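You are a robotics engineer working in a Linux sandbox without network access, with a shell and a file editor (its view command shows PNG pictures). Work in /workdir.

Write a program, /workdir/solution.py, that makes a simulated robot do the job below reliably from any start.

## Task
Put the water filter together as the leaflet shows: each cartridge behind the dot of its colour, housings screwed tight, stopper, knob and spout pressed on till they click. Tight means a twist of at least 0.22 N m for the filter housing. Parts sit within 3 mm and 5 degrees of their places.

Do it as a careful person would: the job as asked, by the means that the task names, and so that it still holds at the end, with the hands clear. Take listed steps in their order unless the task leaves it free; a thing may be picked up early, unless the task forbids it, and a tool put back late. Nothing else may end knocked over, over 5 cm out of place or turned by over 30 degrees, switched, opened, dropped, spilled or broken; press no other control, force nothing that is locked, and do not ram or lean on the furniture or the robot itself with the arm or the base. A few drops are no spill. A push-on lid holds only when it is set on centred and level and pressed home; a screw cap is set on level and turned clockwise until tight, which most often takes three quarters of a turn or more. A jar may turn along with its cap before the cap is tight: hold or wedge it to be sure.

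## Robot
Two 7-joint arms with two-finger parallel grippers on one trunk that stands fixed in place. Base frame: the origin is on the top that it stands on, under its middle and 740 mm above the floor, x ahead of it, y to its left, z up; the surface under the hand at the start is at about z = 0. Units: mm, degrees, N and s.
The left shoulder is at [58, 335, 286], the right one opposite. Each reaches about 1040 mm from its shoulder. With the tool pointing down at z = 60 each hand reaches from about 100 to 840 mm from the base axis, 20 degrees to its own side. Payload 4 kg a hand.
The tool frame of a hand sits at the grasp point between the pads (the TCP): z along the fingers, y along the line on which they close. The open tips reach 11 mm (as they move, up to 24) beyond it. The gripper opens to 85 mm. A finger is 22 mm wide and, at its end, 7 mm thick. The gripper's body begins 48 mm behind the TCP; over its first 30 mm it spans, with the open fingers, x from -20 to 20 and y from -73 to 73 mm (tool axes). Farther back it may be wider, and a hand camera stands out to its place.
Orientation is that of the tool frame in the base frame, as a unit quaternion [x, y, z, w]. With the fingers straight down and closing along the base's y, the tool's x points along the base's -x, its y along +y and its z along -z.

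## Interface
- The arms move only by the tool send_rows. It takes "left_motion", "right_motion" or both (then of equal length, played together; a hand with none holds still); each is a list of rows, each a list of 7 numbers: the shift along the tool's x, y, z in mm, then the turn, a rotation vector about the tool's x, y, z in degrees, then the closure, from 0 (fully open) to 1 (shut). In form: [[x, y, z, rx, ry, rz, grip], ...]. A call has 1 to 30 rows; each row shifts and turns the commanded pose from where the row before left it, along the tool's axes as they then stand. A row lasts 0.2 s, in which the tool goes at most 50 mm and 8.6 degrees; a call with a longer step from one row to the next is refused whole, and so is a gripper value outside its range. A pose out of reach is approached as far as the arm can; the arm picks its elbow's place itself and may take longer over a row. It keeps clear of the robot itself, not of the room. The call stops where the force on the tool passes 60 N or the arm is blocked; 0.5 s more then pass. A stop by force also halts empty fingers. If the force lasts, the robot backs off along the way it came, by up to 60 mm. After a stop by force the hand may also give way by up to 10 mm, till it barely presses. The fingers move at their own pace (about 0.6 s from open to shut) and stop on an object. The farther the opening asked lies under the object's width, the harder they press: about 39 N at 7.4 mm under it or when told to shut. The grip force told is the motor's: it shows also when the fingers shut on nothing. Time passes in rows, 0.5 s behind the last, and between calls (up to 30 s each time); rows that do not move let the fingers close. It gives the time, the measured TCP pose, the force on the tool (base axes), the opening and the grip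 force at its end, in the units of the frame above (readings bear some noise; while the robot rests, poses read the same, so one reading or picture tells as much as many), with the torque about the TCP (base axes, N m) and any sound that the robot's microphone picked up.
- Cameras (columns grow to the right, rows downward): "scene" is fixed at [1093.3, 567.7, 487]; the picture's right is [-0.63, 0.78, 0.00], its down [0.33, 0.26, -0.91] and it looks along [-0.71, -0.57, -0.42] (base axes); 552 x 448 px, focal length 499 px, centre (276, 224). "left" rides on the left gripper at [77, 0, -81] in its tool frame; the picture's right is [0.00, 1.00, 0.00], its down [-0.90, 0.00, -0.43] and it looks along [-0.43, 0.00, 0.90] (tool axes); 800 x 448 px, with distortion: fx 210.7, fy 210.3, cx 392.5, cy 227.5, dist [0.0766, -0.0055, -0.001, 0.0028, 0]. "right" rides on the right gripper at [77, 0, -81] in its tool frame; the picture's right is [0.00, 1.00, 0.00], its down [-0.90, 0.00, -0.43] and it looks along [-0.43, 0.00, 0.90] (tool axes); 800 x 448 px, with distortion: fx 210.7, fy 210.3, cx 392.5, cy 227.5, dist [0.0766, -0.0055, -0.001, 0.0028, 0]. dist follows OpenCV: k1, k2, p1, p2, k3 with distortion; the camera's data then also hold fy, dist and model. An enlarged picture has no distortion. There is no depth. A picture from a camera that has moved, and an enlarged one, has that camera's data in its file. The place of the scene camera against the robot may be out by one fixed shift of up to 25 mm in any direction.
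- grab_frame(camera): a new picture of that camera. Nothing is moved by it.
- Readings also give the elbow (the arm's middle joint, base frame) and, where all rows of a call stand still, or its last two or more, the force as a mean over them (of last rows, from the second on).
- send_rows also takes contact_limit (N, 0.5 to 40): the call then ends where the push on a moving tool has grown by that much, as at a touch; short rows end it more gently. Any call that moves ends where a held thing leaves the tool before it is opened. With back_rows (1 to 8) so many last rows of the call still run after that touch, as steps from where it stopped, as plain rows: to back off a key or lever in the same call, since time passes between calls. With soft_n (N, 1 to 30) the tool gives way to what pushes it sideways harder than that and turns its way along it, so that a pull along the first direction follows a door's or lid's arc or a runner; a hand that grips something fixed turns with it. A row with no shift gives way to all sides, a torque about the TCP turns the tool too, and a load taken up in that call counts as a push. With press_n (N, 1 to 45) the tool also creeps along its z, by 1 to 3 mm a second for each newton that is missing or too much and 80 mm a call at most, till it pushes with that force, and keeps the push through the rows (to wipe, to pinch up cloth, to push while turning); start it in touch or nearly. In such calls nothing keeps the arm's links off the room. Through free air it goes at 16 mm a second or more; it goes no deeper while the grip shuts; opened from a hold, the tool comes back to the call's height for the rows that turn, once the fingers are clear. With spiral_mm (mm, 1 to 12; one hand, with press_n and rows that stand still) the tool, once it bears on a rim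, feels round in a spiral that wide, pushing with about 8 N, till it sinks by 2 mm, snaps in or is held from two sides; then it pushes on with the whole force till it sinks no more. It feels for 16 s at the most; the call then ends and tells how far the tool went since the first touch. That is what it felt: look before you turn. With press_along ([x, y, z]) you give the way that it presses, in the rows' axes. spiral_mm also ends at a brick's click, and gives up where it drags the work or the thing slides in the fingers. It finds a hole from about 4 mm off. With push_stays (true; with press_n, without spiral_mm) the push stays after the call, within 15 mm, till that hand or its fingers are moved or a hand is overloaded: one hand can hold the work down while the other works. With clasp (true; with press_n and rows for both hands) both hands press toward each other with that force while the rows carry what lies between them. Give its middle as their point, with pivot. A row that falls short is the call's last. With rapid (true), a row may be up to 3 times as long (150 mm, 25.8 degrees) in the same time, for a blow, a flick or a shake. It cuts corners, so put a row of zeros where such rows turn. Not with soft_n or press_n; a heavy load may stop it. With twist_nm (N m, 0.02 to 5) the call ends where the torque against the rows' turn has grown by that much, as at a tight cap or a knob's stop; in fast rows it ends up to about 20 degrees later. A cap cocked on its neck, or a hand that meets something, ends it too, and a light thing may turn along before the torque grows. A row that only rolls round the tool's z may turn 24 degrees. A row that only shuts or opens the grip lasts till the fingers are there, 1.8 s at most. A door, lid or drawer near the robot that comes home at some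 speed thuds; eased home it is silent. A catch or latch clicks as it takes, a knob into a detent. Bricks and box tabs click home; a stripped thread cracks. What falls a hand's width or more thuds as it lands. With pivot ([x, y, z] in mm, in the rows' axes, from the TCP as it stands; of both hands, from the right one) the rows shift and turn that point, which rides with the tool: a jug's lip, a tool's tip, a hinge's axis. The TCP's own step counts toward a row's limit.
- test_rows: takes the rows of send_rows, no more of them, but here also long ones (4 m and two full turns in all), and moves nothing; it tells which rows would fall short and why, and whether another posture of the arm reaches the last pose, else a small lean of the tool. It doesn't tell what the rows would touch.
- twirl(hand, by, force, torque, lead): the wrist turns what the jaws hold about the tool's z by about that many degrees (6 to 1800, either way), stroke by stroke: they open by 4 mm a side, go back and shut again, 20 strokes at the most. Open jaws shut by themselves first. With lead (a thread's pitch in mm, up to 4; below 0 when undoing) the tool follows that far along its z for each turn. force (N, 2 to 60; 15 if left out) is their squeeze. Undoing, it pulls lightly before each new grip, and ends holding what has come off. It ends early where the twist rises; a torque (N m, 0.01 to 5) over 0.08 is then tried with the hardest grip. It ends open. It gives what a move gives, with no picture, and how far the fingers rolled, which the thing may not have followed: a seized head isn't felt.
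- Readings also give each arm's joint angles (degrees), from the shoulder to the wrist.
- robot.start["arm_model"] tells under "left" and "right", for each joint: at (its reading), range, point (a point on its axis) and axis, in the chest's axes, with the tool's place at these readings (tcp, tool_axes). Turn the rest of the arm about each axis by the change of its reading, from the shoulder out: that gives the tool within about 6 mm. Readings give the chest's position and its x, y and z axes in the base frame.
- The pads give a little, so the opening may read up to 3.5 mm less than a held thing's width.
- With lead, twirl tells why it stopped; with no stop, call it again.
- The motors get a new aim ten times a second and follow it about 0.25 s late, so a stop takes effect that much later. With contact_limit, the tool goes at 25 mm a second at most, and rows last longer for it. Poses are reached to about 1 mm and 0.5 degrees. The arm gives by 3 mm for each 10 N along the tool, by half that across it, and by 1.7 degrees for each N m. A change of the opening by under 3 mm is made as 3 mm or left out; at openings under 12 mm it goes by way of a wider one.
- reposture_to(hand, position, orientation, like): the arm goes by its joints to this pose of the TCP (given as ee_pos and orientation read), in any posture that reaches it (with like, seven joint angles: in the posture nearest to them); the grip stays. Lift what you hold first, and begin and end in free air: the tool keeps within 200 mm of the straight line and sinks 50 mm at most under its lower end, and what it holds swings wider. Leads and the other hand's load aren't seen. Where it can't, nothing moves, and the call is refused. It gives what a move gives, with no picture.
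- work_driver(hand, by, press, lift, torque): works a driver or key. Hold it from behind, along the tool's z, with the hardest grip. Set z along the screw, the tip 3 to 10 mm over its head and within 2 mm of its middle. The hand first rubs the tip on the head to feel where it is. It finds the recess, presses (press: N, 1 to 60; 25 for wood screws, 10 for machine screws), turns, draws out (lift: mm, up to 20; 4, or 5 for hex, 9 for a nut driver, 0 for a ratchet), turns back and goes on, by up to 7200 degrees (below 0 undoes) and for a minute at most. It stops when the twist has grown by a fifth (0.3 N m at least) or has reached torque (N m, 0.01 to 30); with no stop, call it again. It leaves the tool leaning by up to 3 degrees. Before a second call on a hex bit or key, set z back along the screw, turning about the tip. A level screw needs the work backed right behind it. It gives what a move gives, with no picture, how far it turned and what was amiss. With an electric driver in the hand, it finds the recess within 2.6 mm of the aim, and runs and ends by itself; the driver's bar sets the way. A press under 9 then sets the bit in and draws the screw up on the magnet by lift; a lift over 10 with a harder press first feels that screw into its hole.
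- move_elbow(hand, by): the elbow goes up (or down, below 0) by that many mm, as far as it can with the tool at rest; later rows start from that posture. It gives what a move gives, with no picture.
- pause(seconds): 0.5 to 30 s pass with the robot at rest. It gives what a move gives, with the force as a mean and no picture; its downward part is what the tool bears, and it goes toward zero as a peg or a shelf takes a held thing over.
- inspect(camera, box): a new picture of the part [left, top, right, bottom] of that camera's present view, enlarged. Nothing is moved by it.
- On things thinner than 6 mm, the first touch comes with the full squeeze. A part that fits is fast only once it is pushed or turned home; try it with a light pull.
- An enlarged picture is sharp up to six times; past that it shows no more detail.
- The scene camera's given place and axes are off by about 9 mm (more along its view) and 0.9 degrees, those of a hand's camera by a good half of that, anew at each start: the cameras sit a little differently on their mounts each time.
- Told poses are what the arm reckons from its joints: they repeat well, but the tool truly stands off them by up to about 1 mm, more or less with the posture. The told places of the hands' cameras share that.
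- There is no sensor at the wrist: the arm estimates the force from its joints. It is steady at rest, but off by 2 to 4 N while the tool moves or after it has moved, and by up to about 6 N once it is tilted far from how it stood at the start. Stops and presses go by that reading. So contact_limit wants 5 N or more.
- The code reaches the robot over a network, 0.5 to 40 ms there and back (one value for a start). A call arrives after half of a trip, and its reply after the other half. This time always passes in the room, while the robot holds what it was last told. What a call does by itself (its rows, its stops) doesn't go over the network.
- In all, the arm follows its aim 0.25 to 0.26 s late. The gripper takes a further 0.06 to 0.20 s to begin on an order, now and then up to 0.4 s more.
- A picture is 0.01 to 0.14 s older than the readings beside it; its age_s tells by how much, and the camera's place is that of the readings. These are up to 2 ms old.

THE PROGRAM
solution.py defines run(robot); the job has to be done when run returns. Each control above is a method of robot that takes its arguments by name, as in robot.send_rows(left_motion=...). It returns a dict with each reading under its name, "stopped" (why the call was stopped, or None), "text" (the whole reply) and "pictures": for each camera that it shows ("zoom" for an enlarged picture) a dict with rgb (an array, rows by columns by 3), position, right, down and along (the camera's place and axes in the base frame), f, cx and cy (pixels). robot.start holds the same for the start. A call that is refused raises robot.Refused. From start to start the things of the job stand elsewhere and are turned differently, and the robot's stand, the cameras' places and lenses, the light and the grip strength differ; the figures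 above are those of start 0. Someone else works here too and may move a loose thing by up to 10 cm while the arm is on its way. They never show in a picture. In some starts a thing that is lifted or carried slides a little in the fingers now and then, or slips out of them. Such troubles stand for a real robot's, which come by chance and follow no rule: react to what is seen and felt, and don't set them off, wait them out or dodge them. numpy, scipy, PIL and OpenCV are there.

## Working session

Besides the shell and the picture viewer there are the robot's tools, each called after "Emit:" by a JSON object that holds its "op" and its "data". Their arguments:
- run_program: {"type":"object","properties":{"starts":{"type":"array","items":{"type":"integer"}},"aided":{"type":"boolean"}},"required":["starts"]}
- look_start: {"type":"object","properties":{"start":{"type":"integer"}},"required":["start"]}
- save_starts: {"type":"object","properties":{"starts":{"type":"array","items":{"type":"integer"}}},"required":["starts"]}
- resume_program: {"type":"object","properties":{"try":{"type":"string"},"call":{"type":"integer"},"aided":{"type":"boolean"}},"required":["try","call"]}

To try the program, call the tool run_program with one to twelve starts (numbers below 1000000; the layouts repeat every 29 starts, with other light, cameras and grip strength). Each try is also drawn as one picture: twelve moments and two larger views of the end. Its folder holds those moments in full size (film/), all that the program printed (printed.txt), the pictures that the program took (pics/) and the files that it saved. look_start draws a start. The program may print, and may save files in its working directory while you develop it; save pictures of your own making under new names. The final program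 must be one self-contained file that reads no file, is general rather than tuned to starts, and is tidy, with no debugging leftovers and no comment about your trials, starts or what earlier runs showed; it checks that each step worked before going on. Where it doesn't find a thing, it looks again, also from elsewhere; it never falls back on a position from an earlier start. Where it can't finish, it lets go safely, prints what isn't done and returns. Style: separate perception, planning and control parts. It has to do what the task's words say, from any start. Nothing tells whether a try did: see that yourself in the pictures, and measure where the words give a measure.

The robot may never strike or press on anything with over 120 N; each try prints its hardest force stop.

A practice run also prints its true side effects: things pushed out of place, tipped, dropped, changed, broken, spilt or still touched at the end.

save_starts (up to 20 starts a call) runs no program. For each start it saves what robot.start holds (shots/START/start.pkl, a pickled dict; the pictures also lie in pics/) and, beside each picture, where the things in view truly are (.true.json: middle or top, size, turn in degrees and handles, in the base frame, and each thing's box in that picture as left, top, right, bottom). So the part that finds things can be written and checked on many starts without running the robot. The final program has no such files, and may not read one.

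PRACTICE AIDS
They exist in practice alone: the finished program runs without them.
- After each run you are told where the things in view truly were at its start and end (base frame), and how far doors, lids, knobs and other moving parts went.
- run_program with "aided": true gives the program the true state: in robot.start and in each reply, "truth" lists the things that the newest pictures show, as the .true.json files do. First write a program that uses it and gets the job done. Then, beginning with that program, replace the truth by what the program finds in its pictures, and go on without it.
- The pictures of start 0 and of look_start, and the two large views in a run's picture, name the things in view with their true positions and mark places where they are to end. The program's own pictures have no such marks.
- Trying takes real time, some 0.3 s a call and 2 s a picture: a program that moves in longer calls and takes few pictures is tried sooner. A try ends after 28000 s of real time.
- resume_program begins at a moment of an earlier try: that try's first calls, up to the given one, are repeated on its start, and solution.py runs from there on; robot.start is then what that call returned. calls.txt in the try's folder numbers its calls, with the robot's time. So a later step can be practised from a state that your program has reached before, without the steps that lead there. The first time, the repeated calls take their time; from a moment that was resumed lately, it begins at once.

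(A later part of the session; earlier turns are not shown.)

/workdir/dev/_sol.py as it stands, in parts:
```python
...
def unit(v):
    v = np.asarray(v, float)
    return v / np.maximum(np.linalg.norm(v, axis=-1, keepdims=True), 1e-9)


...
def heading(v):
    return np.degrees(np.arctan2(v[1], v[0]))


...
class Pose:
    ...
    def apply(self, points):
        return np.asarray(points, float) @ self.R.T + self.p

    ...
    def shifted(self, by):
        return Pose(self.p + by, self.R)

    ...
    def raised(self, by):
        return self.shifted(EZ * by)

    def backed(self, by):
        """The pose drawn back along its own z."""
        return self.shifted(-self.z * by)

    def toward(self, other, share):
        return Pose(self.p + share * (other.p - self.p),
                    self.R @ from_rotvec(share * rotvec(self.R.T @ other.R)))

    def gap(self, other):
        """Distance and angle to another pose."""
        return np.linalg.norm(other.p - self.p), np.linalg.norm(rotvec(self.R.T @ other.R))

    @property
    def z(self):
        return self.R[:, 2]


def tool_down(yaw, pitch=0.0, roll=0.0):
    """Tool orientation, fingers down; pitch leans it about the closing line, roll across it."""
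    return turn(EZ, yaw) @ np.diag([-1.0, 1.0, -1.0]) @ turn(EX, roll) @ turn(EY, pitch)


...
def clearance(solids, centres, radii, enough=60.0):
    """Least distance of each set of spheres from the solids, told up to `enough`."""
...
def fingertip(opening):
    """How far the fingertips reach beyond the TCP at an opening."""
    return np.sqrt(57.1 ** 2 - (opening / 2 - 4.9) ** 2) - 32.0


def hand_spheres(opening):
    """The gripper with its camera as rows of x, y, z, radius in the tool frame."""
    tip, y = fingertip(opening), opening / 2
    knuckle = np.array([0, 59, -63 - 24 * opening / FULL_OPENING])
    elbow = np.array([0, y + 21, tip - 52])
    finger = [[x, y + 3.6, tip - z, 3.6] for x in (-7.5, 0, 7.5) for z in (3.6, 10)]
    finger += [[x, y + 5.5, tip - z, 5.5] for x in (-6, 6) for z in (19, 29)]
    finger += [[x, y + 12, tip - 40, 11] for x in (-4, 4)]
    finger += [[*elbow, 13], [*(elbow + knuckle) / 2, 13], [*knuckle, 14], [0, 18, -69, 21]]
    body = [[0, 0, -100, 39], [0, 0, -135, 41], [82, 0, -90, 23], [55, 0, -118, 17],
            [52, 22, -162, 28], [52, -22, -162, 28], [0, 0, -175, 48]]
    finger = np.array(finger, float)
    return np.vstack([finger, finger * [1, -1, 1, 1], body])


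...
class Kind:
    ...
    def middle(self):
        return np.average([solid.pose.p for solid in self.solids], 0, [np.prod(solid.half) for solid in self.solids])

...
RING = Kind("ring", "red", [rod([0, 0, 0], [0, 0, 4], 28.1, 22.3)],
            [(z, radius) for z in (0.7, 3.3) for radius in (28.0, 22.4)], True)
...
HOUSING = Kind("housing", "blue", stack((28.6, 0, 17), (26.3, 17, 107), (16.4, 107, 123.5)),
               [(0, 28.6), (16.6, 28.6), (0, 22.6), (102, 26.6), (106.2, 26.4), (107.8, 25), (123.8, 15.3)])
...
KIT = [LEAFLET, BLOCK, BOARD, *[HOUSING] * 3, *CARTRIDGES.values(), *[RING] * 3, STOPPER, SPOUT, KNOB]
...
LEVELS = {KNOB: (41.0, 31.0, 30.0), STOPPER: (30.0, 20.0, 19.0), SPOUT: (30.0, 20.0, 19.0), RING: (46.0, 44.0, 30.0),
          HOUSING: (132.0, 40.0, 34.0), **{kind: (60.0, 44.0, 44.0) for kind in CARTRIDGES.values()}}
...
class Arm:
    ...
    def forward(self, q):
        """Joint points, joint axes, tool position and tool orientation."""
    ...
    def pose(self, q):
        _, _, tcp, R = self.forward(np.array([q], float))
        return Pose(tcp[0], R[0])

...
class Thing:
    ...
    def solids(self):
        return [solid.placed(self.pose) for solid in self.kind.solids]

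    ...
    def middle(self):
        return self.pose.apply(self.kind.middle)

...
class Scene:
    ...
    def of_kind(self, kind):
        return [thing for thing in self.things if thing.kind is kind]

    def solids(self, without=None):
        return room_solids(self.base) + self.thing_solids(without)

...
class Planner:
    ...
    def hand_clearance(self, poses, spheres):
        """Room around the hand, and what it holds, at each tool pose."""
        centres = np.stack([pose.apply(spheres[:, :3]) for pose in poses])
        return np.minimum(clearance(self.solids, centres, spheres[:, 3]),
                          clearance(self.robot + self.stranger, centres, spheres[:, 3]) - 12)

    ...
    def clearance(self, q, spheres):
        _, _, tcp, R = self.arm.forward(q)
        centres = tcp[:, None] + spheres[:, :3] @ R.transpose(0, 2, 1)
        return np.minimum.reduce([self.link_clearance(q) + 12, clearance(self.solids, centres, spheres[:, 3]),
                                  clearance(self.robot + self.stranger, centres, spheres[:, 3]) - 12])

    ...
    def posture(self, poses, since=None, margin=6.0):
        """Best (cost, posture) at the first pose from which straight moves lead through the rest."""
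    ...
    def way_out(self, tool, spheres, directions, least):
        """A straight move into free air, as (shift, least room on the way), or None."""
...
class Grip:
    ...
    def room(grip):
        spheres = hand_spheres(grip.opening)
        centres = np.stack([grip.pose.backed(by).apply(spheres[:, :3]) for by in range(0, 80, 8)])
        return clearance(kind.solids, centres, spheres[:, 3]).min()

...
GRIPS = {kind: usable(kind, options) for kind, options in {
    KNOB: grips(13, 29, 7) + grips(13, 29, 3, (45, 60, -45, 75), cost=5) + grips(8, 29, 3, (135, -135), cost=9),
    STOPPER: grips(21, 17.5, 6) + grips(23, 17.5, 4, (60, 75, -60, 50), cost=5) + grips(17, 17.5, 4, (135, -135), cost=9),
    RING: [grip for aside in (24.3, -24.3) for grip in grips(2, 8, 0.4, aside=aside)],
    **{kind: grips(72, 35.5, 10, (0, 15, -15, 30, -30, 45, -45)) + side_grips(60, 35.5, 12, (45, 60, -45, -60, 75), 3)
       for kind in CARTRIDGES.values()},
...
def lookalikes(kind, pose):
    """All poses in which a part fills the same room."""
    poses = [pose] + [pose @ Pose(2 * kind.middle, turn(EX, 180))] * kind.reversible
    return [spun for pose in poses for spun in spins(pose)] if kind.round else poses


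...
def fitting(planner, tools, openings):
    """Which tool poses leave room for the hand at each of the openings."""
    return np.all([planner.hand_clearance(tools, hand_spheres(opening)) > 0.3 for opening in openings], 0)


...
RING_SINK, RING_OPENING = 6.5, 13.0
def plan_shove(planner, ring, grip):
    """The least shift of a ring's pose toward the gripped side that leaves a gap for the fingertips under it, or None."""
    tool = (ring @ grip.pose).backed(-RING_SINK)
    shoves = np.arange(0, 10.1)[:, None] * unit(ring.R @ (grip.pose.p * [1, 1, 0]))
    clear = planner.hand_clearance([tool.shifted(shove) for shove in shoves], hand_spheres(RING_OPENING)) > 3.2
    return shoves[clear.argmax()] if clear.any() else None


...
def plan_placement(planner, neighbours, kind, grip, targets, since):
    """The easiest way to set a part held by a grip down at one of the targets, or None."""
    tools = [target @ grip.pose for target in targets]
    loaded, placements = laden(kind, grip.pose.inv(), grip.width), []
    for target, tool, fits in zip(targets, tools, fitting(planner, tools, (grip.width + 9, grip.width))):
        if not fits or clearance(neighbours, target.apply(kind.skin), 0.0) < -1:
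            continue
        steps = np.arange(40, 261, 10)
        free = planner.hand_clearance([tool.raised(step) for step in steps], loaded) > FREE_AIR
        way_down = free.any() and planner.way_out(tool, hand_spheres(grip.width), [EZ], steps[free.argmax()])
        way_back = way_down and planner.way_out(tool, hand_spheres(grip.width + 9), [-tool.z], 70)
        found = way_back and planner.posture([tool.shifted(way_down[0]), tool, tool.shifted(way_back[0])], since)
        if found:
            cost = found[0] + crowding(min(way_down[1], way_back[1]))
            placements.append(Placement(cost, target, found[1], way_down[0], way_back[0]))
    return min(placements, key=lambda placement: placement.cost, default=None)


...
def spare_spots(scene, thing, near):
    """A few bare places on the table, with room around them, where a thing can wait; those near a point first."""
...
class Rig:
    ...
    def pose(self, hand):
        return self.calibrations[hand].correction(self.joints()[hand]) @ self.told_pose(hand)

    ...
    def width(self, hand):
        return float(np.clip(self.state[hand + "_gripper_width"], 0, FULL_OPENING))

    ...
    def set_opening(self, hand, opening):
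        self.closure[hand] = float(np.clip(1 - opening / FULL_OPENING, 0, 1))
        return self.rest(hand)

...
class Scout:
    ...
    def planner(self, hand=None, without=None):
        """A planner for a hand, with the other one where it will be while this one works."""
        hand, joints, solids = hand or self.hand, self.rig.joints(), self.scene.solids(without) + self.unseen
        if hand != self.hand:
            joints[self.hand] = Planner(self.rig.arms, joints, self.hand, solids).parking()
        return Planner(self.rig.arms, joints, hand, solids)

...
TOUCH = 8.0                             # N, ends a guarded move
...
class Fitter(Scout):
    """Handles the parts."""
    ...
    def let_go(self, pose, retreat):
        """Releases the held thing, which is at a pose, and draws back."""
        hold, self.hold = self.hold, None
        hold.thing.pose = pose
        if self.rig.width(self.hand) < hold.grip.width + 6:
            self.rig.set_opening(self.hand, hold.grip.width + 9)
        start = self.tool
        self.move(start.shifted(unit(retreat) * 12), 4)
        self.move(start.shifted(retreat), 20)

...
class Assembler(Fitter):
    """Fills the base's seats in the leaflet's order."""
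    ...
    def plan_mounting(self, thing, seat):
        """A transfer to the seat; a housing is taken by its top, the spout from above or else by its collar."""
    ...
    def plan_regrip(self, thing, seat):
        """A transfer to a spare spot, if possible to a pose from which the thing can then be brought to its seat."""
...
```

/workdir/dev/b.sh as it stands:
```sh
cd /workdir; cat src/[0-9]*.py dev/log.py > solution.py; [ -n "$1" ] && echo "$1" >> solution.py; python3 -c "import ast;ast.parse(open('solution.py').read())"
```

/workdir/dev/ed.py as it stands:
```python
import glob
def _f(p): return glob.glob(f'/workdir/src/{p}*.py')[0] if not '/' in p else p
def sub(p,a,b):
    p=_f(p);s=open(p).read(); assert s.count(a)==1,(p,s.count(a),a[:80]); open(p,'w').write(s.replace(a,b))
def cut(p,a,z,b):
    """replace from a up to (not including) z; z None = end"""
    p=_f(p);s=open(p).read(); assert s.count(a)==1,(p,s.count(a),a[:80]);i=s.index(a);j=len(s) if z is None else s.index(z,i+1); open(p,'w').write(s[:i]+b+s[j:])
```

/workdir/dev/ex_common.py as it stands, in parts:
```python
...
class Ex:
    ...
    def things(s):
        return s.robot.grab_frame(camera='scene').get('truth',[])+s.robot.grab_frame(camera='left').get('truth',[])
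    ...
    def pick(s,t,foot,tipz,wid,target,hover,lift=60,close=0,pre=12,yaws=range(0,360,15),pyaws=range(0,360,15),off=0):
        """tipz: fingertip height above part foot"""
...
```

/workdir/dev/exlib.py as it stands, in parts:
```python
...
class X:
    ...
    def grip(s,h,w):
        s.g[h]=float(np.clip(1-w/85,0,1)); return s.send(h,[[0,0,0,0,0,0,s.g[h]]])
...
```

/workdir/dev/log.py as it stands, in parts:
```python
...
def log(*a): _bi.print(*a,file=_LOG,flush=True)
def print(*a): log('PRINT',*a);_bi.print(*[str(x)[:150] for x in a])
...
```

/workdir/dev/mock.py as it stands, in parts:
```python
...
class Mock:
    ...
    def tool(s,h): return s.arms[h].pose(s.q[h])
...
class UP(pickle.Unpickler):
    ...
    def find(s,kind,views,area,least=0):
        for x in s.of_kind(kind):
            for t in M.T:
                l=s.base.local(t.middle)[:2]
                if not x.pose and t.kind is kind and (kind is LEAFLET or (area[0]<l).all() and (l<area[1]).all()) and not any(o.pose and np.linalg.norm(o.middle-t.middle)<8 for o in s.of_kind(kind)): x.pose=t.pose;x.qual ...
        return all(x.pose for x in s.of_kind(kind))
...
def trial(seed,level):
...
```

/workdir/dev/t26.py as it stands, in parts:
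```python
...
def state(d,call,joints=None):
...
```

```bash
cd /workdir && cat > dev/lg.sh <<'E'
# lg.sh run "from-pattern" lines
n=$(grep -n "$2" runs/$1/log.txt | head -1 | cut -d: -f1)
tail -n +$n runs/$1/log.txt | grep "STATE\|PRINT\|DROP\|IDENT.*q0.[3-9]\|> regrip\|> nudge\|TOUCH\|heard\|> take" | sed 's/  */ /g; s/{.contact_limit.: 8.0} stopped in row//; s/(\w* hand)//' | cut -c1-${4:-120} | head -${3:-50}
E
sh dev/lg.sh 041_start153 "DROP spout" 32; echo; sh dev/lg.sh 041_start155 "DROP spout" 18; echo;  sh dev/lg.sh 041_start156 "advance spout" 50; echo; sh dev/lg.sh 041_start156 "DROP knob" 22
```

```text
DROP spout [366.6 22.5 186.8] [-0. -0. -1.]
PRINT spout: the spout slipped out of the fingers
STATE 434
 IDENT spout q0.52 [267. 37.2 9.4] err[ 1. 0.2 -1.6] tilt 97/96 yaw -121/-122.0
STATE 458
 > nudge spout
PRINT spout: the spout can be neither gripped nor pushed
STATE 459
 IDENT spout q0.55 [267.5 37. 9.6] err[ 1.5 0. -1.4] tilt 98/96 yaw -121/-122.0
STATE 471
 > nudge spout
PRINT spout: the spout can be neither gripped nor pushed
STATE 472
 IDENT spout q0.55 [267.9 37.6 11.3] err[1.9 0.6 0.3] tilt 96/96 yaw -122/-122.0
STATE 517
 > regrip spout left
 > take spout
 #527 1294s send l [212.2, 51.2, 26.1] F[0.0, 0.5, 1.0] w29.5  3 : TOUCH 
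 #529 1295s send l [212.0, 52.9, 26.2] F[1.7, 1.1, 6.0] w29.5  3 : TOUCH 
STATE 544
 > regrip spout right
 > take spout
STATE 572
 > regrip spout right
 > take spout
STATE 599
 > regrip spout right
 > take spout
PRINT spout: the spout slipped out of the fingers
STATE 616
 IDENT spout q0.66 [ 22.8 243.5 11.3] err[-2.2 0.5 0.3] tilt 97/96 yaw -92/-92.0
STATE 632

DROP spout [370.3 -45.3 131. ] [-0.2 -0.8 -0.5]
PRINT spout: the spout slipped out of the fingers
STATE 511
 IDENT spout q0.62 [ 371.9 -108.8 22.6] err[-2.1 0.2 0.6] tilt 98/98 yaw 67/67.0
STATE 535
 > nudge spout
 #540 1280s send l [428.8, -112.9, 27.4] F[-0.1, -0.1, 0.7] w0.0  12 : TOUCH 
PRINT spout: the spout had to be pushed
STATE 542
 IDENT spout q0.65 [ 353.9 -108.5 21.7] err[-2.1 0.5 -0.3] tilt 98/98 yaw 66/67.0
STATE 567
 > nudge spout
PRINT spout: the spout had to be pushed
STATE 574
 IDENT spout q0.63 [ 328.3 -122.5 11.4] err[-1.7 0.5 0.4] tilt 97/96 yaw 68/68.0
PRINT Stopped: gave up on the spout
PRINT [('knob', True, 4), ('stopper', True, 3), ('ring', True, 3), ('cartridge', True, 3), ('housing', True, 4), ('spout

 > nudge spout
 #561 1402s send l [330.7, 92.3, 30.7] F[0.9, 0.1, 0.7] w0.0  6 : TOUCH 
PRINT spout: the spout had to be pushed
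STATE 562
 IDENT spout q0.55 [331.9 87.7 21.1] err[-2.1 0.7 0.1] tilt 98/98 yaw 41/41.0
STATE 613
 > take spout
 #620 1572s send l [328.0, 97.9, 65.1] F[1.2, 1.4, -0.1] w30.4  11 : TOUCH 
PRINT spout: the spout was met by the fingers too early
STATE 621
 IDENT spout q0.58 [331.5 87.4 20. ] err[-2.5 0.4 -1. ] tilt 99/98 yaw 40/41.0
STATE 633
 > take spout
PRINT spout: the spout slipped out of the fingers
STATE 647
 IDENT spout q0.61 [327.6 85.7 20.6] err[-2.4 0.7 -0.4] tilt 98/98 yaw 43/43.0
STATE 659
 > nudge spout
PRINT spout: the spout had to be pushed
STATE 666
 IDENT spout q0.55 [310.1 79.3 18.3] err[-1.9 1.3 0.3] tilt 98/98 yaw 33/34.0
STATE 684
 > nudge spout
PRINT spout: the spout had to be pushed
STATE 691
 IDENT spout q0.58 [321.6 81.6 17.5] err[-1.4 1.6 -0.5] tilt 98/98 yaw 22/23.0
STATE 715
 > take spout
DROP spout [331.1 97.1 110.3] [-0.4 0.2 -0.9]
 #733 1985s send l [329.9, 97.3, 110.0] F[0.9, 2.4, -1.1] w33.2 {'heard': 'thud'} 
PRINT spout: the spout slipped out of the fingers
STATE 735
PRINT Could not look from there: no clear way for the right arm
 IDENT spout q0.34 [689. 177.3 26.5] err[372. 113.3 2.5] tilt 98/98 yaw 90/-112.0
STATE 815
 > nudge spout
PRINT spout: the spout had to be pushed
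STATE 822
 IDENT spout q0.41 [327.9 83.8 16.7] err[10.9 19.8 -7.3] tilt 98/98 yaw 51/-112.0
 IDENT spout q0.30 [691.5 178.9 28.2] err[374.5 114.9 4.2] tilt 97/98 yaw 83/-112.0
PRINT Stopped: gave up on the spout
PRINT [('knob', False, 14), ('stopper', True, 4), ('ring', True, 3), ('cartridge', True, 3), ('housing', True, 3), ('spo

DROP knob [462. 30. 93.2] [ 0. -0. -1.]
PRINT knob: the knob slipped out of the fingers
STATE 76
 IDENT knob q0.34 [313.6 71. 13.7] err[-85.4 25. -0.3] tilt 94/87
 IDENT knob q0.35 [ 412.3 -108.9 14. ] err[ 13.3 -154.9 -0. ] tilt 87/87
 IDENT knob q0.43 [855.2 -71.8 13.6] err[ 456.2 -117.8 -0.4] tilt 90/87
 IDENT knob q0.33 [ 429.3 -119.9 15. ] err[ 30.3 -165.9 1. ] tilt 87/87
STATE 131
 > nudge knob
PRINT knob: the knob can be neither gripped nor pushed
STATE 132
STATE 138
 > nudge knob
PRINT knob: the knob can be neither gripped nor pushed
STATE 139
 IDENT knob q0.47 [868.8 -59.5 14.6] err[ 469.8 -105.5 0.6] tilt 91/87
 IDENT knob q0.69 [ 312.8 -122.1 14.4] err[ -86.2 -168.1 0.4] tilt 104/87
STATE 172
 > nudge knob
PRINT knob: the knob had to be pushed
STATE 180
 IDENT knob q0.40 [ 219.1 -250.7 14.5] err[-179.9 -296.7 0.5] tilt 90/87
```

```bash
cd /workdir && grep -n "hand_spheres" src/2*.py | head; cat > dev/e41.py <<'E'
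import sys;sys.path.insert(0,'dev')
from ed import *
sub('10','''    finger += [[x, y + 5.5, tip - z, 5.5] for x in (-6, 6) for z in (19, 29)]
''','''    finger += [[x, y + 3.6, tip - z, 3.6] for x in (-7.5, 7.5) for z in (17, 24, 31)]
    finger += [[x, y + 9, tip - z, radius] for x in (-3.5, 3.5) for z, radius in ((10, 4), (17, 4.5), (26, 6))]
''')
sub('32','''    @property
    def upright(self):
        return self.pose.z[2] < -0.999
''','''    @property
    def upright(self):
        return self.pose.z[2] < -0.999

    @property
    def release(self):
        """The opening that lets the part go; a finger inside a ring has little room."""
        return self.width + (5 if self.width < 9 else 9)
''')
sub('32','fitting(planner, tools, (grip.width + 9, grip.width))','fitting(planner, tools, (grip.release, grip.width))')
sub('32','planner.way_out(tool, hand_spheres(grip.width + 9), [-tool.z], 70)','planner.way_out(tool, hand_spheres(grip.release), [-tool.z], 70)')
sub('42','''        if self.rig.width(self.hand) < hold.grip.width + 6:
            self.rig.set_opening(self.hand, hold.grip.width + 9)''','''        if self.rig.width(self.hand) < hold.grip.release - 3:
            self.rig.set_opening(self.hand, hold.grip.release)''')
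sub('32','''    clear = planner.hand_clearance([tool.shifted(shove) for shove in shoves], hand_spheres(RING_OPENING)) > 3.2
''','''    tools, spheres = [tool.shifted(shove) for shove in shoves], hand_spheres(RING_OPENING)
    tips = spheres[spheres[:, 2] > fingertip(RING_OPENING) - 5]
    clear = (planner.hand_clearance(tools, tips) > 3.2) & (planner.hand_clearance(tools, spheres) > 0.3)
''')
E
python dev/e41.py; sh dev/b.sh; cat dev/mm.sh; sed -n 1,200p dev/mock.py | cut -c1-220
```

```text
# usage: sh dev/mm.sh level seeds...
cd /workdir; l=$1; shift; echo "$@" | tr ' ' '\n' | xargs -P2 -n1 timeout 400 python3 dev/mock.py $l 2>&1 | sort -n | cut -c1-${W:-420}
"""kinematic stand-in: python3 dev/mock.py <trouble level> <seed...>   (layout = seed % 29)"""
import os;os.environ['OMP_NUM_THREADS']=os.environ['OPENBLAS_NUM_THREADS']='1'
import sys,time,traceback;sys.path.insert(0,'/workdir/dev')
from lib import *
import sol,layouts
cv2.setNumThreads(1)
VERB=os.environ.get('V')
class Refused(Exception): pass
def base_of(L,st):
    f=f'dev/o/base{L}.pkl'
    if not os.path.exists(f):
        r=type('R',(),dict(start=st))();b=find_base(list(Rig(r).lenses.values()));pickle.dump((b.p,b.R),open(f,'wb'))
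    b=Pose(*pickle.load(open(f,'rb')));yaw=round(heading(b.R[:,0])/45)*45
    c=min([(500,-35),(450,-35),(550,-35),(378,117),(335,100),(335,0),(335,-100)],key=lambda c:np.hypot(*(b.p[:2]-c)))
    return flat_pose(*(c if np.hypot(*(b.p[:2]-c))<22 else b.p[:2]),yaw)
class Mock:
    Refused=Refused
    def __init__(s,seed,level):
        L=seed%29;s.rng=np.random.default_rng(seed);s.level=level;s.start=st=pickle.load(open(f'shots/{L}/start.pkl','rb'));s.base=base_of(L,st);s.notes=[]
        chest=Pose(st['chest position'],np.array(st['chest axes']).T);s.arms={h:Arm(st['arm_model'][h],chest) for h in HANDS}
        s.q={h:np.array(st[h+'_joint angles']) for h in HANDS};s.w={h:85. for h in HANDS};s.held=None;s.T=[];s.t=0;s.n=0;s.left=dict(move=level,slip=level);s.seats=sum(leaflet_steps(s.base,list(CARTRIDGES)),[])
        for t in sorted(layouts.things(L),key=lambda t:t['tilt']>20):
            k=KN[t['name']];c=np.array(t['centre'])
            if t['tilt']<20 or k is LEAFLET:
                P=Pose(np.zeros(3),turn(EZ,t['yaw']));P=P.shifted(c-truth_centre(k,P));P.p[2]=HOLDERS[k][1] if k in HOLDERS and t['foot_top_z'][0]>5 else 0;s.T.append(Thing(k,P))
            elif seed<58:
                R=fallen(k)[0].R if k is HOUSING else pickle.load(open('dev/o/sp45.pkl' if t['tilt']<97 else 'dev/o/sp41.pkl','rb'))[1]
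                P=resting(k,turn(EZ,t['yaw']-heading(R[:,2 if k is HOUSING else 0]))@R);s.T.append(Thing(k,P.shifted((c-truth_centre(k,P))*[1,1,0])))
            else: s.T.append(x:=Thing(k));s.scatter(x,c,3,fallen(k)[:-1] if k is not SPOUT else fallen(k)[::6]+fallen(k)[1::6],False)
        for k in dict.fromkeys(KIT):
            for _ in range(KIT.count(k)-sum(t.kind is k for t in s.T)):
                s.T.append(x:=Thing(k));s.notes.append('invented '+k.name)
                if k is BOARD: R=[t.pose for t in s.T if t.kind is RING];x.pose=Pose(np.mean([r.p for r in R],0)*[1,1,0],R[0].R)
                else: s.scatter(x,s.base.apply([-250,-100,0]),200,standing(k),False)
    def solids(s,without=None): return [x for t in s.T if t.pose and t is not without and not (s.held and t is s.held[1]) for x in t.solids]
    def scatter(s,t,c,reach,rests,deck=True):
        for i in range(3000):
            a,r=s.rng.random(2);P=Pose(c*[1,1,0]+turn(EZ,360*a)[0]*(reach+i/25)*r**.5)@rests[s.rng.integers(len(rests))];l=s.base.local(P.apply(t.kind.middle))
            if deck and abs(l[0])<150 and abs(l[1])<55: P=P.raised(DECK)
            pts=P.apply(t.kind.skin if t.kind in LEVELS else t.kind.hull)
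            if clearance(room_solids(s.base)[1:]+s.solids(t),pts,0.)>-.6 and -300<l[1]<170 and np.linalg.norm(P.p[:2])>100: t.pose=P;return
    def tool(s,h): return s.arms[h].pose(s.q[h])
    def reply(s,stopped=None,**k):
        s.n+=1;r=dict(stopped=stopped,**k)
        for h in HANDS: T=s.tool(h);r.update({h+'_ee_pos':T.p,h+'_orientation':Rotation.from_matrix(T.R).as_quat(),h+'_joint angles':s.q[h].copy(),h+'_gripper_width':s.w[h],h+'_contact_force':np.zeros(3)})
        if s.held: s.held[1].pose=s.tool(s.held[0])@s.held[2]
        return r
    def check(s,h,Q,what):
        P=Planner(s.arms,s.q,h,room_solids(s.base)+s.solids());sp=hand_spheres(s.w[h]);_,_,p,R=s.arms[h].forward(Q)
        if s.held and what=='swing': sp=laden(s.held[1].kind,s.held[2],s.w[h])
        a=clearance(P.solids,p[:,None]+sp[:,:3]@R.transpose(0,2,1),sp[:,3]).min();b=P.link_clearance(Q).min()+10
        if a<(3 if what=='swing' else -1.5) or b<(0 if s.n else -6): s.notes.append(f'HIT#{s.n} {what} hand {a:.0f} link {b:.0f}')
    def reposture_to(s,hand,position,orientation,like):
        Q=np.linspace(s.q[hand],like,25);s.check(hand,Q,'swing');s.t+=np.abs(Q[-1]-Q[0]).max()/25+1
        if s.held and s.left['slip'] and s.rng.random()<.07:
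            s.left['slip']-=1;_,t,H=s.held;s.held=None;s.w[hand]=0;at=s.arms[hand].pose(Q[s.rng.integers(25)]).p
            s.scatter(t,at,70,fallen(t.kind) or standing(t.kind));s.notes.append(f'slip {t.kind.name} {s.base.local(t.middle).round()}')
        s.q[hand]=np.array(like)
        if not s.held and s.left['move'] and s.ready and s.rng.random()<.08:
            C=[t for t in s.T if t.kind in LEVELS and t.kind not in HOLDERS and not s.seat(t)]
            if C: s.left['move']-=1;t=min(C,key=lambda t:np.linalg.norm(t.middle-s.tool(hand).p));s.scatter(t,t.middle,100,[resting(t.kind,t.pose.R)],False);s.notes.append(f'move {t.kind.name} {s.base.local(t.middle).rou
        return s.reply()
    ready=False
    def seat(s,t,P=None):
        P=P or t.pose
        return next((x for x in s.seats if x.kind is t.kind and np.hypot(*(P.apply(t.kind.middle)-x.home.apply(t.kind.middle))[:2])<(3 if t.kind is not SPOUT else 99) and abs(P.z[2])>.99 and np.hypot(*(P.p-x.home.p)[:2])
    def blocked(s,h,T,down):
        if s.held:
            t=s.held[1];P=T@s.held[2];x=s.seat(t,P)
            if t.mounted: return not down
            return down and P.apply(t.kind.hull)[:,2].min()<(x.loose.p[2]-.7 if x else -.3)
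        tip=T.apply(EZ*fingertip(s.w[h]))
        return down and any(t.kind is RING and np.hypot(*(tip-t.middle)[:2])<30 and tip[2]<t.middle[2]-(2 if t.middle[2]<10 else 9) or s.w[h]<3 and s.seat(t) and np.hypot(*(tip-t.middle)[:2])<5 and tip[2]<t.pose.apply(t.
    def send_rows(s,left_motion=None,right_motion=None,**o):
        h='left' if left_motion else 'right';rows=np.array(left_motion or right_motion);assert len(rows)<=30 and np.linalg.norm(rows[:,:3],axis=1).max()<=50
        T=s.tool(h);Q=[s.q[h]];s.t+=.5+.25*len(rows);w=85*(1-rows[-1,6]);stopped=None
        if 'press_n' in o:
            for t in s.T:
                x=s.seat(t)
                if x and t.kind in(KNOB,STOPPER,SPOUT) and not t.mounted and np.hypot(*(T.p-t.pose.p)[:2])<5 and o['press_n']>20: t.mounted=True;return s.reply(heard='snap')
            return s.reply()
        for r in rows:
            N=T@Pose(r[:3],from_rotvec(r[3:6]))
            if r[:3].any() and 'contact_limit' in o and s.blocked(h,N,N.p[2]<T.p[2]): stopped='the force on the tool changed by as much as was asked';break
            q,e=s.arms[h].settle(Q[-1][None],N.p,N.R,6)
            if e[0]>2 or s.arms[h].margin(q[0])<0: stopped='out of reach';s.notes.append(f'REACH#{s.n}');break
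            T=N;Q.append(q[0])
        T0=s.tool(h);s.q[h]=Q[-1]
        for t in s.T:
            if t.kind is RING and not s.held and 12<s.w[h]<14 and np.linalg.norm(T0.apply(EZ*25)-t.middle)<28:
                d=s.tool(h).p-T0.p;t.pose=t.pose.shifted(d-t.pose.z*(d@t.pose.z))
        if rows[:,:6].any() and not 12<s.w[h]<14: s.check(h,np.array(Q),'rows')
        if s.held and s.held[0]==h:
            if w>s.w[h]+1: s.release(h);s.w[h]=w
        else:
            for t in s.T:
                if t.kind in LEVELS and w<s.w[h]-3:
                    y=np.arange(-s.w[h]/2,s.w[h]/2,.25);m=(clearance(t.solids,T.apply([[[x,v,z] for x in(-8,0,8) for z in(fingertip(s.w[h]/2)-1,21,19,14,5)] for v in y]),0.)<0)
                    if m.any() and np.ptp(y[m])>w: w=np.ptp(y[m]);s.held=(h,t,T.inv()@t.pose);break
            s.w[h]=w
        return s.reply(stopped)
    def release(s,h):
        t=s.held[1];t.pose=s.tool(h)@s.held[2];s.held=None;x=s.seat(t)
        if x: t.pose=t.pose.raised(x.home.p[2]-t.pose.apply(t.kind.hull)[:,2].min())
        if x and t.kind is SPOUT and t.pose.gap(x.home)[1]>5 and t.mounted: s.notes.append('spout askew')
    def twirl(s,hand,**k):
        s.held[1].mounted=True;s.release(hand);s.w[hand]+=8;s.t+=40;return s.reply('the twist at the wrist rose to the torque asked for')
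def near(kind,true,prior):
    P=min(lookalikes(kind,true),key=lambda P:P.gap(prior)[1]) if kind in LEVELS else true
    return P@flat_pose(0,0,heading(P.R.T@prior.R[:,0])) if kind.round else P
KS=list(dict.fromkeys(KIT))
class PK(pickle.Pickler):
    def persistent_id(s,o): return KS.index(o) if isinstance(o,Kind) else None
class UP(pickle.Unpickler):
    def persistent_load(s,i): return KS[i]
def state(name):
    import __main__;__main__.Mock=Mock
    A=UP(open(f'dev/o/st{name}.pkl','rb')).load();install(A.rig.robot);return A
_lose=Fitter.lose
def install(M):
    def match(kind,p,reach): return next((t for t in M.T if t.kind is kind and np.linalg.norm(t.middle-p)<reach),None)
    def find(s,kind,views,area,least=0):
        for x in s.of_kind(kind):
            for t in M.T:
                l=s.base.local(t.middle)[:2]
                if not x.pose and t.kind is kind and (kind is LEAFLET or (area[0]<l).all() and (l<area[1]).all()) and not any(o.pose and np.linalg.norm(o.middle-t.middle)<8 for o in s.of_kind(kind)): x.pose=t.pose;x.qual
        return all(x.pose for x in s.of_kind(kind))
    def review(s,views,without=None):
        moved=False
        for x in s.things:
            if x.pose and x is not without and not x.mounted and any(np.hypot(*(v.p-x.middle)[:2])<200 for v in views) and not match(x.kind,x.middle,6):
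                b=x.pose;x.pose=None;find(s,x.kind,views,s.around(b.p,119));moved|=x.pose is not None;x.pose=x.pose or b
        return moved
    def study(s,thing,views=()):
        t=match(thing.kind,thing.middle,10)
        if t: thing.pose=near(t.kind,t.pose,thing.pose).shifted(M.rng.normal(0,.25,3));return 1
    def calibrate(s):
        s.scene.base=M.base
        for h in HANDS:
            s.use(h);n=len(s.look_about()[0]) if os.environ.get('CAL') else 6
            if n<6: M.notes.append(f'views {h} {n}')
        M.ready=True;return []
    def seek(s,thing,near):
        s.look_at(near*[1,1,0],340,2);t=min((t for t in M.T if t.kind is thing.kind and not any(o.pose and np.linalg.norm(o.middle-t.middle)<8 for o in s.scene.of_kind(t.kind))),key=lambda t:np.linalg.norm(t.middle-near)
        if len(list(s.vantages(t.middle,290,2)))<2: M.notes.append('one side only')
        thing.pose=t.pose
    def lose(s,thing,point,why):
        if 'had to be pushed' in why: t=match(thing.kind,thing.middle,10);t.pose=t.pose.shifted(point-thing.middle-4*unit(point-thing.middle))
        _lose(s,thing,point,why)
    Scout.seek=seek;Fitter.lose=lose;Scene.in_sight=lambda *a:True
    Scene.find=find;Scene.review=review;Scene.is_bare=lambda *a:True;Scout.study=study;Scout.calibrate=calibrate;Scout.find_base=lambda s:M.base
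    Scout.sits_home=lambda s,thing,seat,*a:bool(match(thing.kind,seat.home.apply(thing.kind.middle),3.5));Fitter.study_hold=lambda s,*a,**k:None
    Rig.wide_shot=Rig.close_shot=Rig.wide_view=lambda s,h,*a:M.tool(h);sol.read_dots=lambda *a:list(CARTRIDGES)
_plan=Assembler.plan
def plan(s,thing,*a,**k):
    t=time.process_time();r=_plan(s,thing,*a,**k);t=time.process_time()-t
    if VERB and (t>float(VERB) or not r or r[1].cost>20): print('  plan',thing.kind.name,thing.middle.round(),thing.pose.z.round(1),'->',r and f'{r[0]} cost {r[1].cost:.0f} grip {r[1].grip.pose.p.round()} {r[1].grip.pose
    if not r and thing.kind.name==os.environ.get('SP') and thing.pose.z[2]>float(os.environ.get('Z',-2)): PK(open(f'dev/o/stsp.pkl','wb')).dump(s);raise SystemExit
    return r
Assembler.plan=plan
_init=Assembler.__init__
def trial(seed,level):
    M=Mock(seed,level);A=[];Assembler.__init__=lambda s,r:(_init(s,r),A.append(s))[0]
    def note(*a):
        text=' '.join(map(str,a))[:110]
        if ' no ' in text and text not in M.notes: PK(open(f'dev/o/st{seed}_{sum(" no " in n for n in set(M.notes))}.pkl','wb')).dump(A[0])
        M.notes.append(text)
    sol.print=note
    install(M)
    t=time.process_time()
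    try: sol.run(M)
    except Exception: M.notes.append('CRASH '+' / '.join(f'{f.name}:{f.lineno}' for f in traceback.extract_tb(sys.exc_info()[2])[-5:])+repr(sys.exc_info()[1])[:150])
    ok=M.notes[-1].startswith('The filter is put')
    N=[n for i,n in enumerate(M.notes) if n not in M.notes[:i] and not n.startswith(('The filter is put','Not done','Stopped: gave'))]
    print(seed,'OK' if ok else 'FAIL',f'{M.t:.0f}s n{M.n} cpu{time.process_time()-t:.0f}','; '.join(N)[:900],flush=True);return M
if __name__=='__main__':
    for seed in sys.argv[2:]: trial(int(seed),int(sys.argv[1]))
```

```bash
cd /workdir && python - <<'E'
s=open('dev/mock.py').read()
s=s.replace("    def find(s,kind,views,area,least=0):\n        for x in s.of_kind(kind):","    def find(s,things,views,area,least=0):\n        kind=things[0].kind\n        for x in things:").replace("        return all(x.pose for x in s.of_kind(kind))\n    def review","        return all(x.pose for x in things)\n    def review").replace("find(s,x.kind,views","find(s,[x],views")
open('dev/mock.py','w').write(s)
E
time (W=200 timeout 570 sh dev/mm.sh 0 $(seq 0 28))
```

```text
real	9m30.011s
user	0m0.007s
sys	0m0.010s
```

```bash
cd /workdir && pkill -f mock.py; cat > dev/mb.sh <<'E'
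# usage: sh dev/mb.sh outfile level seeds...   (background)
cd /workdir; o=$1; l=$2; shift; shift; echo "$@" | tr ' ' '\n' | xargs -P2 -n1 timeout 900 python3 dev/mock.py $l > $o 2>&1; echo DONE >> $o
E
nohup sh dev/mb.sh dev/o/mock0.txt 0 $(seq 0 28) >/dev/null 2>&1 &
sleep 420; cut -c1-200 dev/o/mock0.txt
```

```text
1 OK 583s n300 cpu32 invented board; HIT#123 rows hand -3 link 60
0 OK 728s n377 cpu54 housing behind the white dot: the housing is not between the fingers as it should be
2 OK 628s n329 cpu43 
3 OK 655s n349 cpu60 
5 OK 675s n349 cpu52 HIT#124 rows hand -5 link 30
4 OK 758s n383 cpu128 HIT#124 rows hand -5 link 60
6 OK 627s n326 cpu39 
7 OK 590s n302 cpu32 
8 OK 624s n328 cpu48 
9 OK 684s n347 cpu65 
10 OK 689s n355 cpu52 
12 OK 632s n329 cpu35 
11 OK 764s n406 cpu50 housing behind the white dot: the housing is not between the fingers as it should be
13 OK 779s n405 cpu56 housing behind the black dot: the housing is not between the fingers as it should be
14 OK 714s n375 cpu51 housing behind the white dot: the housing is not between the fingers as it should be
```

```bash
cd /workdir && cat > dev/t36.py <<'E'
import sys;sys.path.insert(0,'dev')
from mock import *
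import mock
_c=Mock.check
def check(s,h,Q,what):
    n=len(s.notes);_c(s,h,Q,what)
    if len(s.notes)>n:
        sp=hand_spheres(s.w[h]);_,_,p,R=s.arms[h].forward(Q);C=p[:,None]+sp[:,:3]@R.transpose(0,2,1)
        print(s.notes[-1],'w',s.w[h],p[0].round(),p[-1].round(),[f.name for f in traceback.extract_stack()[-9:-4]],[(t.kind.name,round(clearance(t.solids,C,sp[:,3]).min(),1)) for t in s.T if clearance(t.solids,C,sp[:,3]).min()<0],s.held and s.held[1].kind.name)
Mock.check=check
_l=mock._lose
def l(s,t,p,why):
    if 'between' in why: print(why,t.pose.z.round(2),s.rig.robot.lastw,s.trying[2].pose.p.round(),s.trying[2].pose.z.round(2),s.trying[2].width)
    _l(s,t,p,why)
mock._lose=l
_s=Mock.send_rows
def sr(s,**k):
    r=_s(s,**k)
    if s.held: s.lastw=s.w[s.held[0]]
    return r
Mock.send_rows=sr
trial(int(sys.argv[1]),0)
E
timeout 280 python dev/t36.py 5; timeout 280 python dev/t36.py 0
```

```text
HIT#124 rows hand -5 link 30 w 7.0 [202. 335.  37.] [202. 335.  51.] ['mount', 'lift', 'move', 'line', 'rows'] [('ring', np.float64(-0.3)), ('board', np.float64(-4.9))] ring
5 OK 675s n349 cpu54 HIT#124 rows hand -5 link 30
is not between the fingers as it should be [ 0. -0.  1.] 35.5 [  0.   0. 105.] [ 0.  0. -1.] 52.6
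is not between the fingers as it should be [ 0. -0.  1.] 35.25 [  0.   0. 105.] [ 0.  0. -1.] 52.6
0 OK 728s n377 cpu56 housing behind the white dot: the housing is not between the fingers as it should be
```

```bash
cd /workdir && sed -i 's/            for t in s.T:\n                if t.kind in LEVELS and w/X/' dev/mock.py && python - <<'E'
s=open('dev/mock.py').read()
s=s.replace("            for t in s.T:\n                if t.kind in LEVELS and w<s.w[h]-3:","            for t in sorted(s.T,key=lambda t:t.kind is not HOUSING):\n                if t.kind in LEVELS and w<s.w[h]-3:")
open('dev/mock.py','w').write(s)
E
cat > dev/t37.py <<'E'
import sys;sys.path.insert(0,'dev')
from mock import *
_s=Fitter.straddle
def st(s,ring,grip):
    P=s.planner(without=ring);tool=(ring.pose@grip.pose).backed(-RING_SINK);shoves=np.arange(0,10.1)[:,None]*unit(ring.pose.R@(grip.pose.p*[1,1,0]))
    tools,spheres=[tool.shifted(x) for x in shoves],hand_spheres(RING_OPENING);tips=spheres[spheres[:,2]>fingertip(RING_OPENING)-5]
    print(ring.pose.p,P.hand_clearance(tools,tips).round(1),P.hand_clearance(tools,spheres).round(1));_s(s,ring,grip)
    st.n+=1
    if st.n==3: raise SystemExit
st.n=0
Fitter.straddle=st
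trial(int(sys.argv[1]),0)
E
timeout 280 python dev/t37.py 5;  timeout 280 python dev/t37.py 1; tail -n +16 dev/o/mock0.txt | cut -c1-150
```

```text
[180.57 196.98  16.71] [-2.8 -1.8 -0.8  0.2  1.2  2.2  3.2  3.8  3.8  3.8  3.8] [-2.8 -1.8 -0.8  0.2  0.8  0.8  1.   1.4  1.9  2.5  3.2]
[183.14 274.98  16.85] [-3.8 -2.8 -1.8 -0.8  0.2  1.2  2.2  3.2  4.   4.   4. ] [-3.8 -2.8 -1.8 -0.8  0.2  1.   1.   1.2  1.5  2.   2.7]
[184.94 352.75  16.96] [-4.7 -4.9 -4.9 -4.9 -4.7 -3.9 -3.7 -4.4 -4.9 -4.9 -4.9] [-4.7 -4.9 -4.9 -4.9 -4.7 -3.9 -3.7 -4.4 -4.9 -4.9 -4.9]
[606.15  96.01  16.93] [-4.4 -3.4 -2.4 -1.4 -0.4  0.6  1.6  2.6  3.6  4.   4. ] [-4.4 -3.4 -2.4 -1.4 -0.4  0.6  1.   1.1  1.4  1.8  2.3]
[683.93 102.32  17.25] [-3.9 -2.9 -1.9 -0.9  0.1  1.1  2.1  3.1  4.1  4.4  4.4] [-3.9 -2.9 -1.9 -0.9  0.1  1.1  1.4  1.5  1.8  2.3  2.9]
[761.89 109.05  17.05] [-4.7 -4.8 -4.8 -4.8 -4.8 -4.8 -4.5 -4.6 -4.8 -4.8 -4.8] [-4.7 -4.8 -4.8 -4.8 -4.8 -4.8 -4.5 -4.6 -4.8 -4.8 -4.8]
16 OK 646s n344 cpu44 
15 OK 676s n359 cpu84 invented board
17 OK 577s n309 cpu36 
19 OK 622s n332 cpu43 
18 OK 861s n443 cpu61 invented board; HIT#71 rows hand -4 link 60; HIT#122 rows hand -4 link 60; housing behind the white dot: the housing is not betw
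```

```bash
cd /workdir && cat > dev/t38.py <<'E'
import sys;sys.path.insert(0,'dev')
from mock import *
_s=Assembler.mount
def st(s,thing,seat,hand,pick,targets):
    if thing.kind is RING:
        st.n+=1
        if st.n==3:
            print(hand,pick.cost,pick.grip.pose.p,pick.grip.opening,thing.pose.p)
            P=s.planner(hand,thing)
            for grip in GRIPS[RING][:2]:
              for src in lookalikes(RING,thing.pose):
                tool=src@grip.pose
                if tool.z[2]>-.5: continue
                sh=plan_shove(P,src,grip);wi=P.way_out(tool,hand_spheres(grip.opening),[-tool.z],70);f=wi and P.posture([tool.shifted(wi[0]),tool])
                print(round(heading(tool.R[:,1])),[P.hand_clearance([tool],hand_spheres(o)).round(1)[0] for o in (grip.opening,grip.width)],None if sh is None else round(np.linalg.norm(sh)),wi and round(wi[1],1),f and round(f[0]),end=' | ')
              print()
            raise SystemExit
    return _s(s,thing,seat,hand,pick,targets)
st.n=0
Assembler.mount=st
trial(int(sys.argv[1]),0)
E
timeout 280 python dev/t38.py 1 | sed 's/np.float64//g'
```

```text
left 30.016182484198303 [ 0.   24.3  26.69] 24 [762. 109.  17.]
-85 [(2.1), (2.1)] 7 9.1 None | -70 [(2.0), (1.6)] 10 9.0 None | -55 [(2.0), (1.6)] None 9.0 None | -40 [(2.0), (1.6)] None 9.0 None | -25 [(2.0), (1.6)] None 9.0 None | -10 [(2.0), (1.6)] None 9.0 None | 5 [(2.3), (1.9)] None 9.2 None | 20 [(2.0), (1.6)] None 9.0 None | 35 [(2.0), (1.6)] None 9.0 None | 50 [(2.0), (1.6)] None 9.0 None | 65 [(2.0), (1.6)] None 9.0 None | 80 [(2.0), (1.6)] None 9.0 None | 95 [(2.1), (2.0)] 8 9.1 None | 110 [(2.0), (1.6)] None 9.0 None | 125 [(2.0), (1.6)] None 9.0 12 | 140 [(2.0), (1.6)] None 9.0 11 | 155 [(2.0), (1.6)] None 9.0 10 | 170 [(2.0), (1.6)] None 9.0 10 | -175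 [(2.3), (1.9)] None 9.2 11 | -160 [(2.0), (1.6)] None 9.0 13 | -145 [(2.0), (1.6)] None 9.0 None | -130 [(2.0), (1.6)] None 9.0 None | -115 [(2.0), (1.6)] None 9.0 None | -100 [(2.0), (1.6)] 10 9.0 None | 
-85 [(2.1), (2.0)] 8 9.1 None | -70 [(2.0), (1.6)] None 9.0 None | -55 [(2.0), (1.6)] None 9.0 14 | -40 [(2.0), (1.6)] None 9.0 12 | -25 [(2.0), (1.6)] None 9.0 12 | -10 [(2.0), (1.6)] None 9.0 12 | 5 [(2.3), (1.9)] None 9.2 13 | 20 [(2.0), (1.6)] None 9.0 15 | 35 [(2.0), (1.6)] None 9.0 None | 50 [(2.0), (1.6)] None 9.0 None | 65 [(2.0), (1.6)] None 9.0 None | 80 [(2.0), (1.6)] 10 9.0 None | 95 [(2.1), (2.1)] 7 9.1 None | 110 [(2.0), (1.6)] 10 9.0 None | 125 [(2.0), (1.6)] None 9.0 None | 140 [(2.0), (1.6)] None 9.0 None | 155 [(2.0), (1.6)] None 9.0 None | 170 [(2.0), (1.6)] None 9.0 None | -175 [(2.3), (1.9)] None 9.2 None | -160 [(2.0), (1.6)] None 9.0 None | -145 [(2.0), (1.6)] None 9.0 None | -130 [(2.0), (1.6)] None 9.0 None | -115 [(2.0), (1.6)] None 9.0 None | -100 [(2.0), (1.6)] None 9.0 None | 
```

```bash
cd /workdir && cat > dev/t39.py <<'E'
import sys;sys.path.insert(0,'dev')
from t26 import *
import time
d=sys.argv[1];kind={k.name:k for k in KIT}[sys.argv[2]]
for c in map(int,sys.argv[3:]):
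    A=state(d,c);S=A.scene;t=S.of_kind(kind)[0];seat=next(x for st in A.steps for x in st if x.kind is kind)
    print(c,A.hand,t.pose.p.round(1),t.pose.z.round(2),t.pose.R[:,0].round(2),'room %.1f'%clearance(S.solids(t)[1:],t.pose.apply(kind.skin),0.0),'spots',[s.round()[:2].tolist() for s in spare_spots(S,t,t.middle*[1,1,0])])
    t0=time.time();r=A.plan_mounting(t,seat);print('  mount',r and (r[0],round(r[1].cost),r[1].grip.pose.z.round(2)),'%.0fs'%(time.time()-t0))
    if not r:
        t.pose=t.pose.raised(2.5);r=A.plan_mounting(t,seat);print('  raised',r and (r[0],round(r[1].cost),r[1].grip.pose.z.round(2)));t.pose=t.pose.raised(-2.5)
        t0=time.time();r=A.plan_regrip(t,seat);print('  regrip',r and (r[0],round(r[1].cost),r[1].grip.pose.p.round(),r[1].grip.pose.z.round(2),r[2][0].p.round(),r[2][0].z.round(2)),'%.0fs'%(time.time()-t0))
print([(x.kind.name,x.middle.round().tolist()) for x in S.things if x.pose and not x.mounted])
E
timeout 570 python dev/t39.py 041_start153 spout 458 544 572 599; tail -n +21 dev/o/mock0.txt | cut -c1-150
```

```text
458 left [328.   19.5  16.7] [-0.85  0.52 -0.12] [-0.52 -0.85  0.  ] room 0.4 spots [[159.0, 164.0], [189.0, 255.0], [69.0, 194.0], [190.0, 75.0], [279.0, 255.0]]
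  mount None 1s
  raised None
  regrip None 55s
544 left [110.1 179.5  17.6] [ 0.91 -0.4  -0.1 ] [ 0.41  0.91 -0.  ] room 60.0 spots [[159.0, 164.0], [159.0, 254.0], [69.0, 194.0], [249.0, 255.0], [190.0, 75.0]]
  mount None 4s
  raised None
  regrip ('left', 16, array([ 0., 16., 45.]), array([-0.  , -0.77, -0.64]), array([110., 179.,  20.]), array([ 0.91, -0.4 , -0.1 ])) 64s
572 right [228.7  40.8  17.6] [-0.67  0.74 -0.1 ] [-0.74 -0.67 -0.  ] room 26.6 spots [[159.0, 164.0], [69.0, 194.0], [189.0, 255.0], [190.0, 75.0], [70.0, 104.0]]
  mount None 2s
  raised None
  regrip ('right', 13, array([ 0., 20., 37.]), array([-0.  , -0.97, -0.26]), array([238.,  91.,  20.]), array([-0.97, -0.21, -0.1 ])) 48s
599 right [ 30.4 227.9  17.6] [ 0.67 -0.74 -0.1 ] [ 0.74  0.67 -0.  ] room 60.0 spots [[69.0, 194.0], [159.0, 194.0], [160.0, 104.0], [249.0, 255.0], [70.0, 104.0]]
  mount None 4s
  raised None
  regrip ('right', 13, array([ 5., 17., 42.]), array([-0.22, -0.84, -0.5 ]), array([120., 228.,  20.]), array([ 0.67, -0.74, -0.1 ])) 63s
[('leaflet', [508.0, -260.0, 133.0]), ('block', [369.0, 122.0, 11.0]), ('board', [631.0, 155.0, 5.0]), ('housing', [273.0, 7.0, 56.0]), ('housing', [150.0, -62.0, 28.0]), ('white cartridge', [788.0, -47.0, 44.0]), ('black cartridge', [714.0, -58.0, 44.0]), ('ring', [631.0, 155.0, 19.0]), ('ring', [709.0, 150.0, 19.0]), ('spout', [69.0, 194.0, 12.0])]
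20 OK 628s n330 cpu46 
21 OK 677s n355 cpu69 
23 OK 616s n325 cpu36 
24 OK 589s n305 cpu36 
22 FAIL 317s n185 cpu137 invented block; invented board; invented ring; ring behind the orange dot: the ring can be neither gripped nor pushed
25 OK 648s n346 cpu55 
26 OK 628s n333 cpu41 
27 OK 629s n326 cpu32 
```

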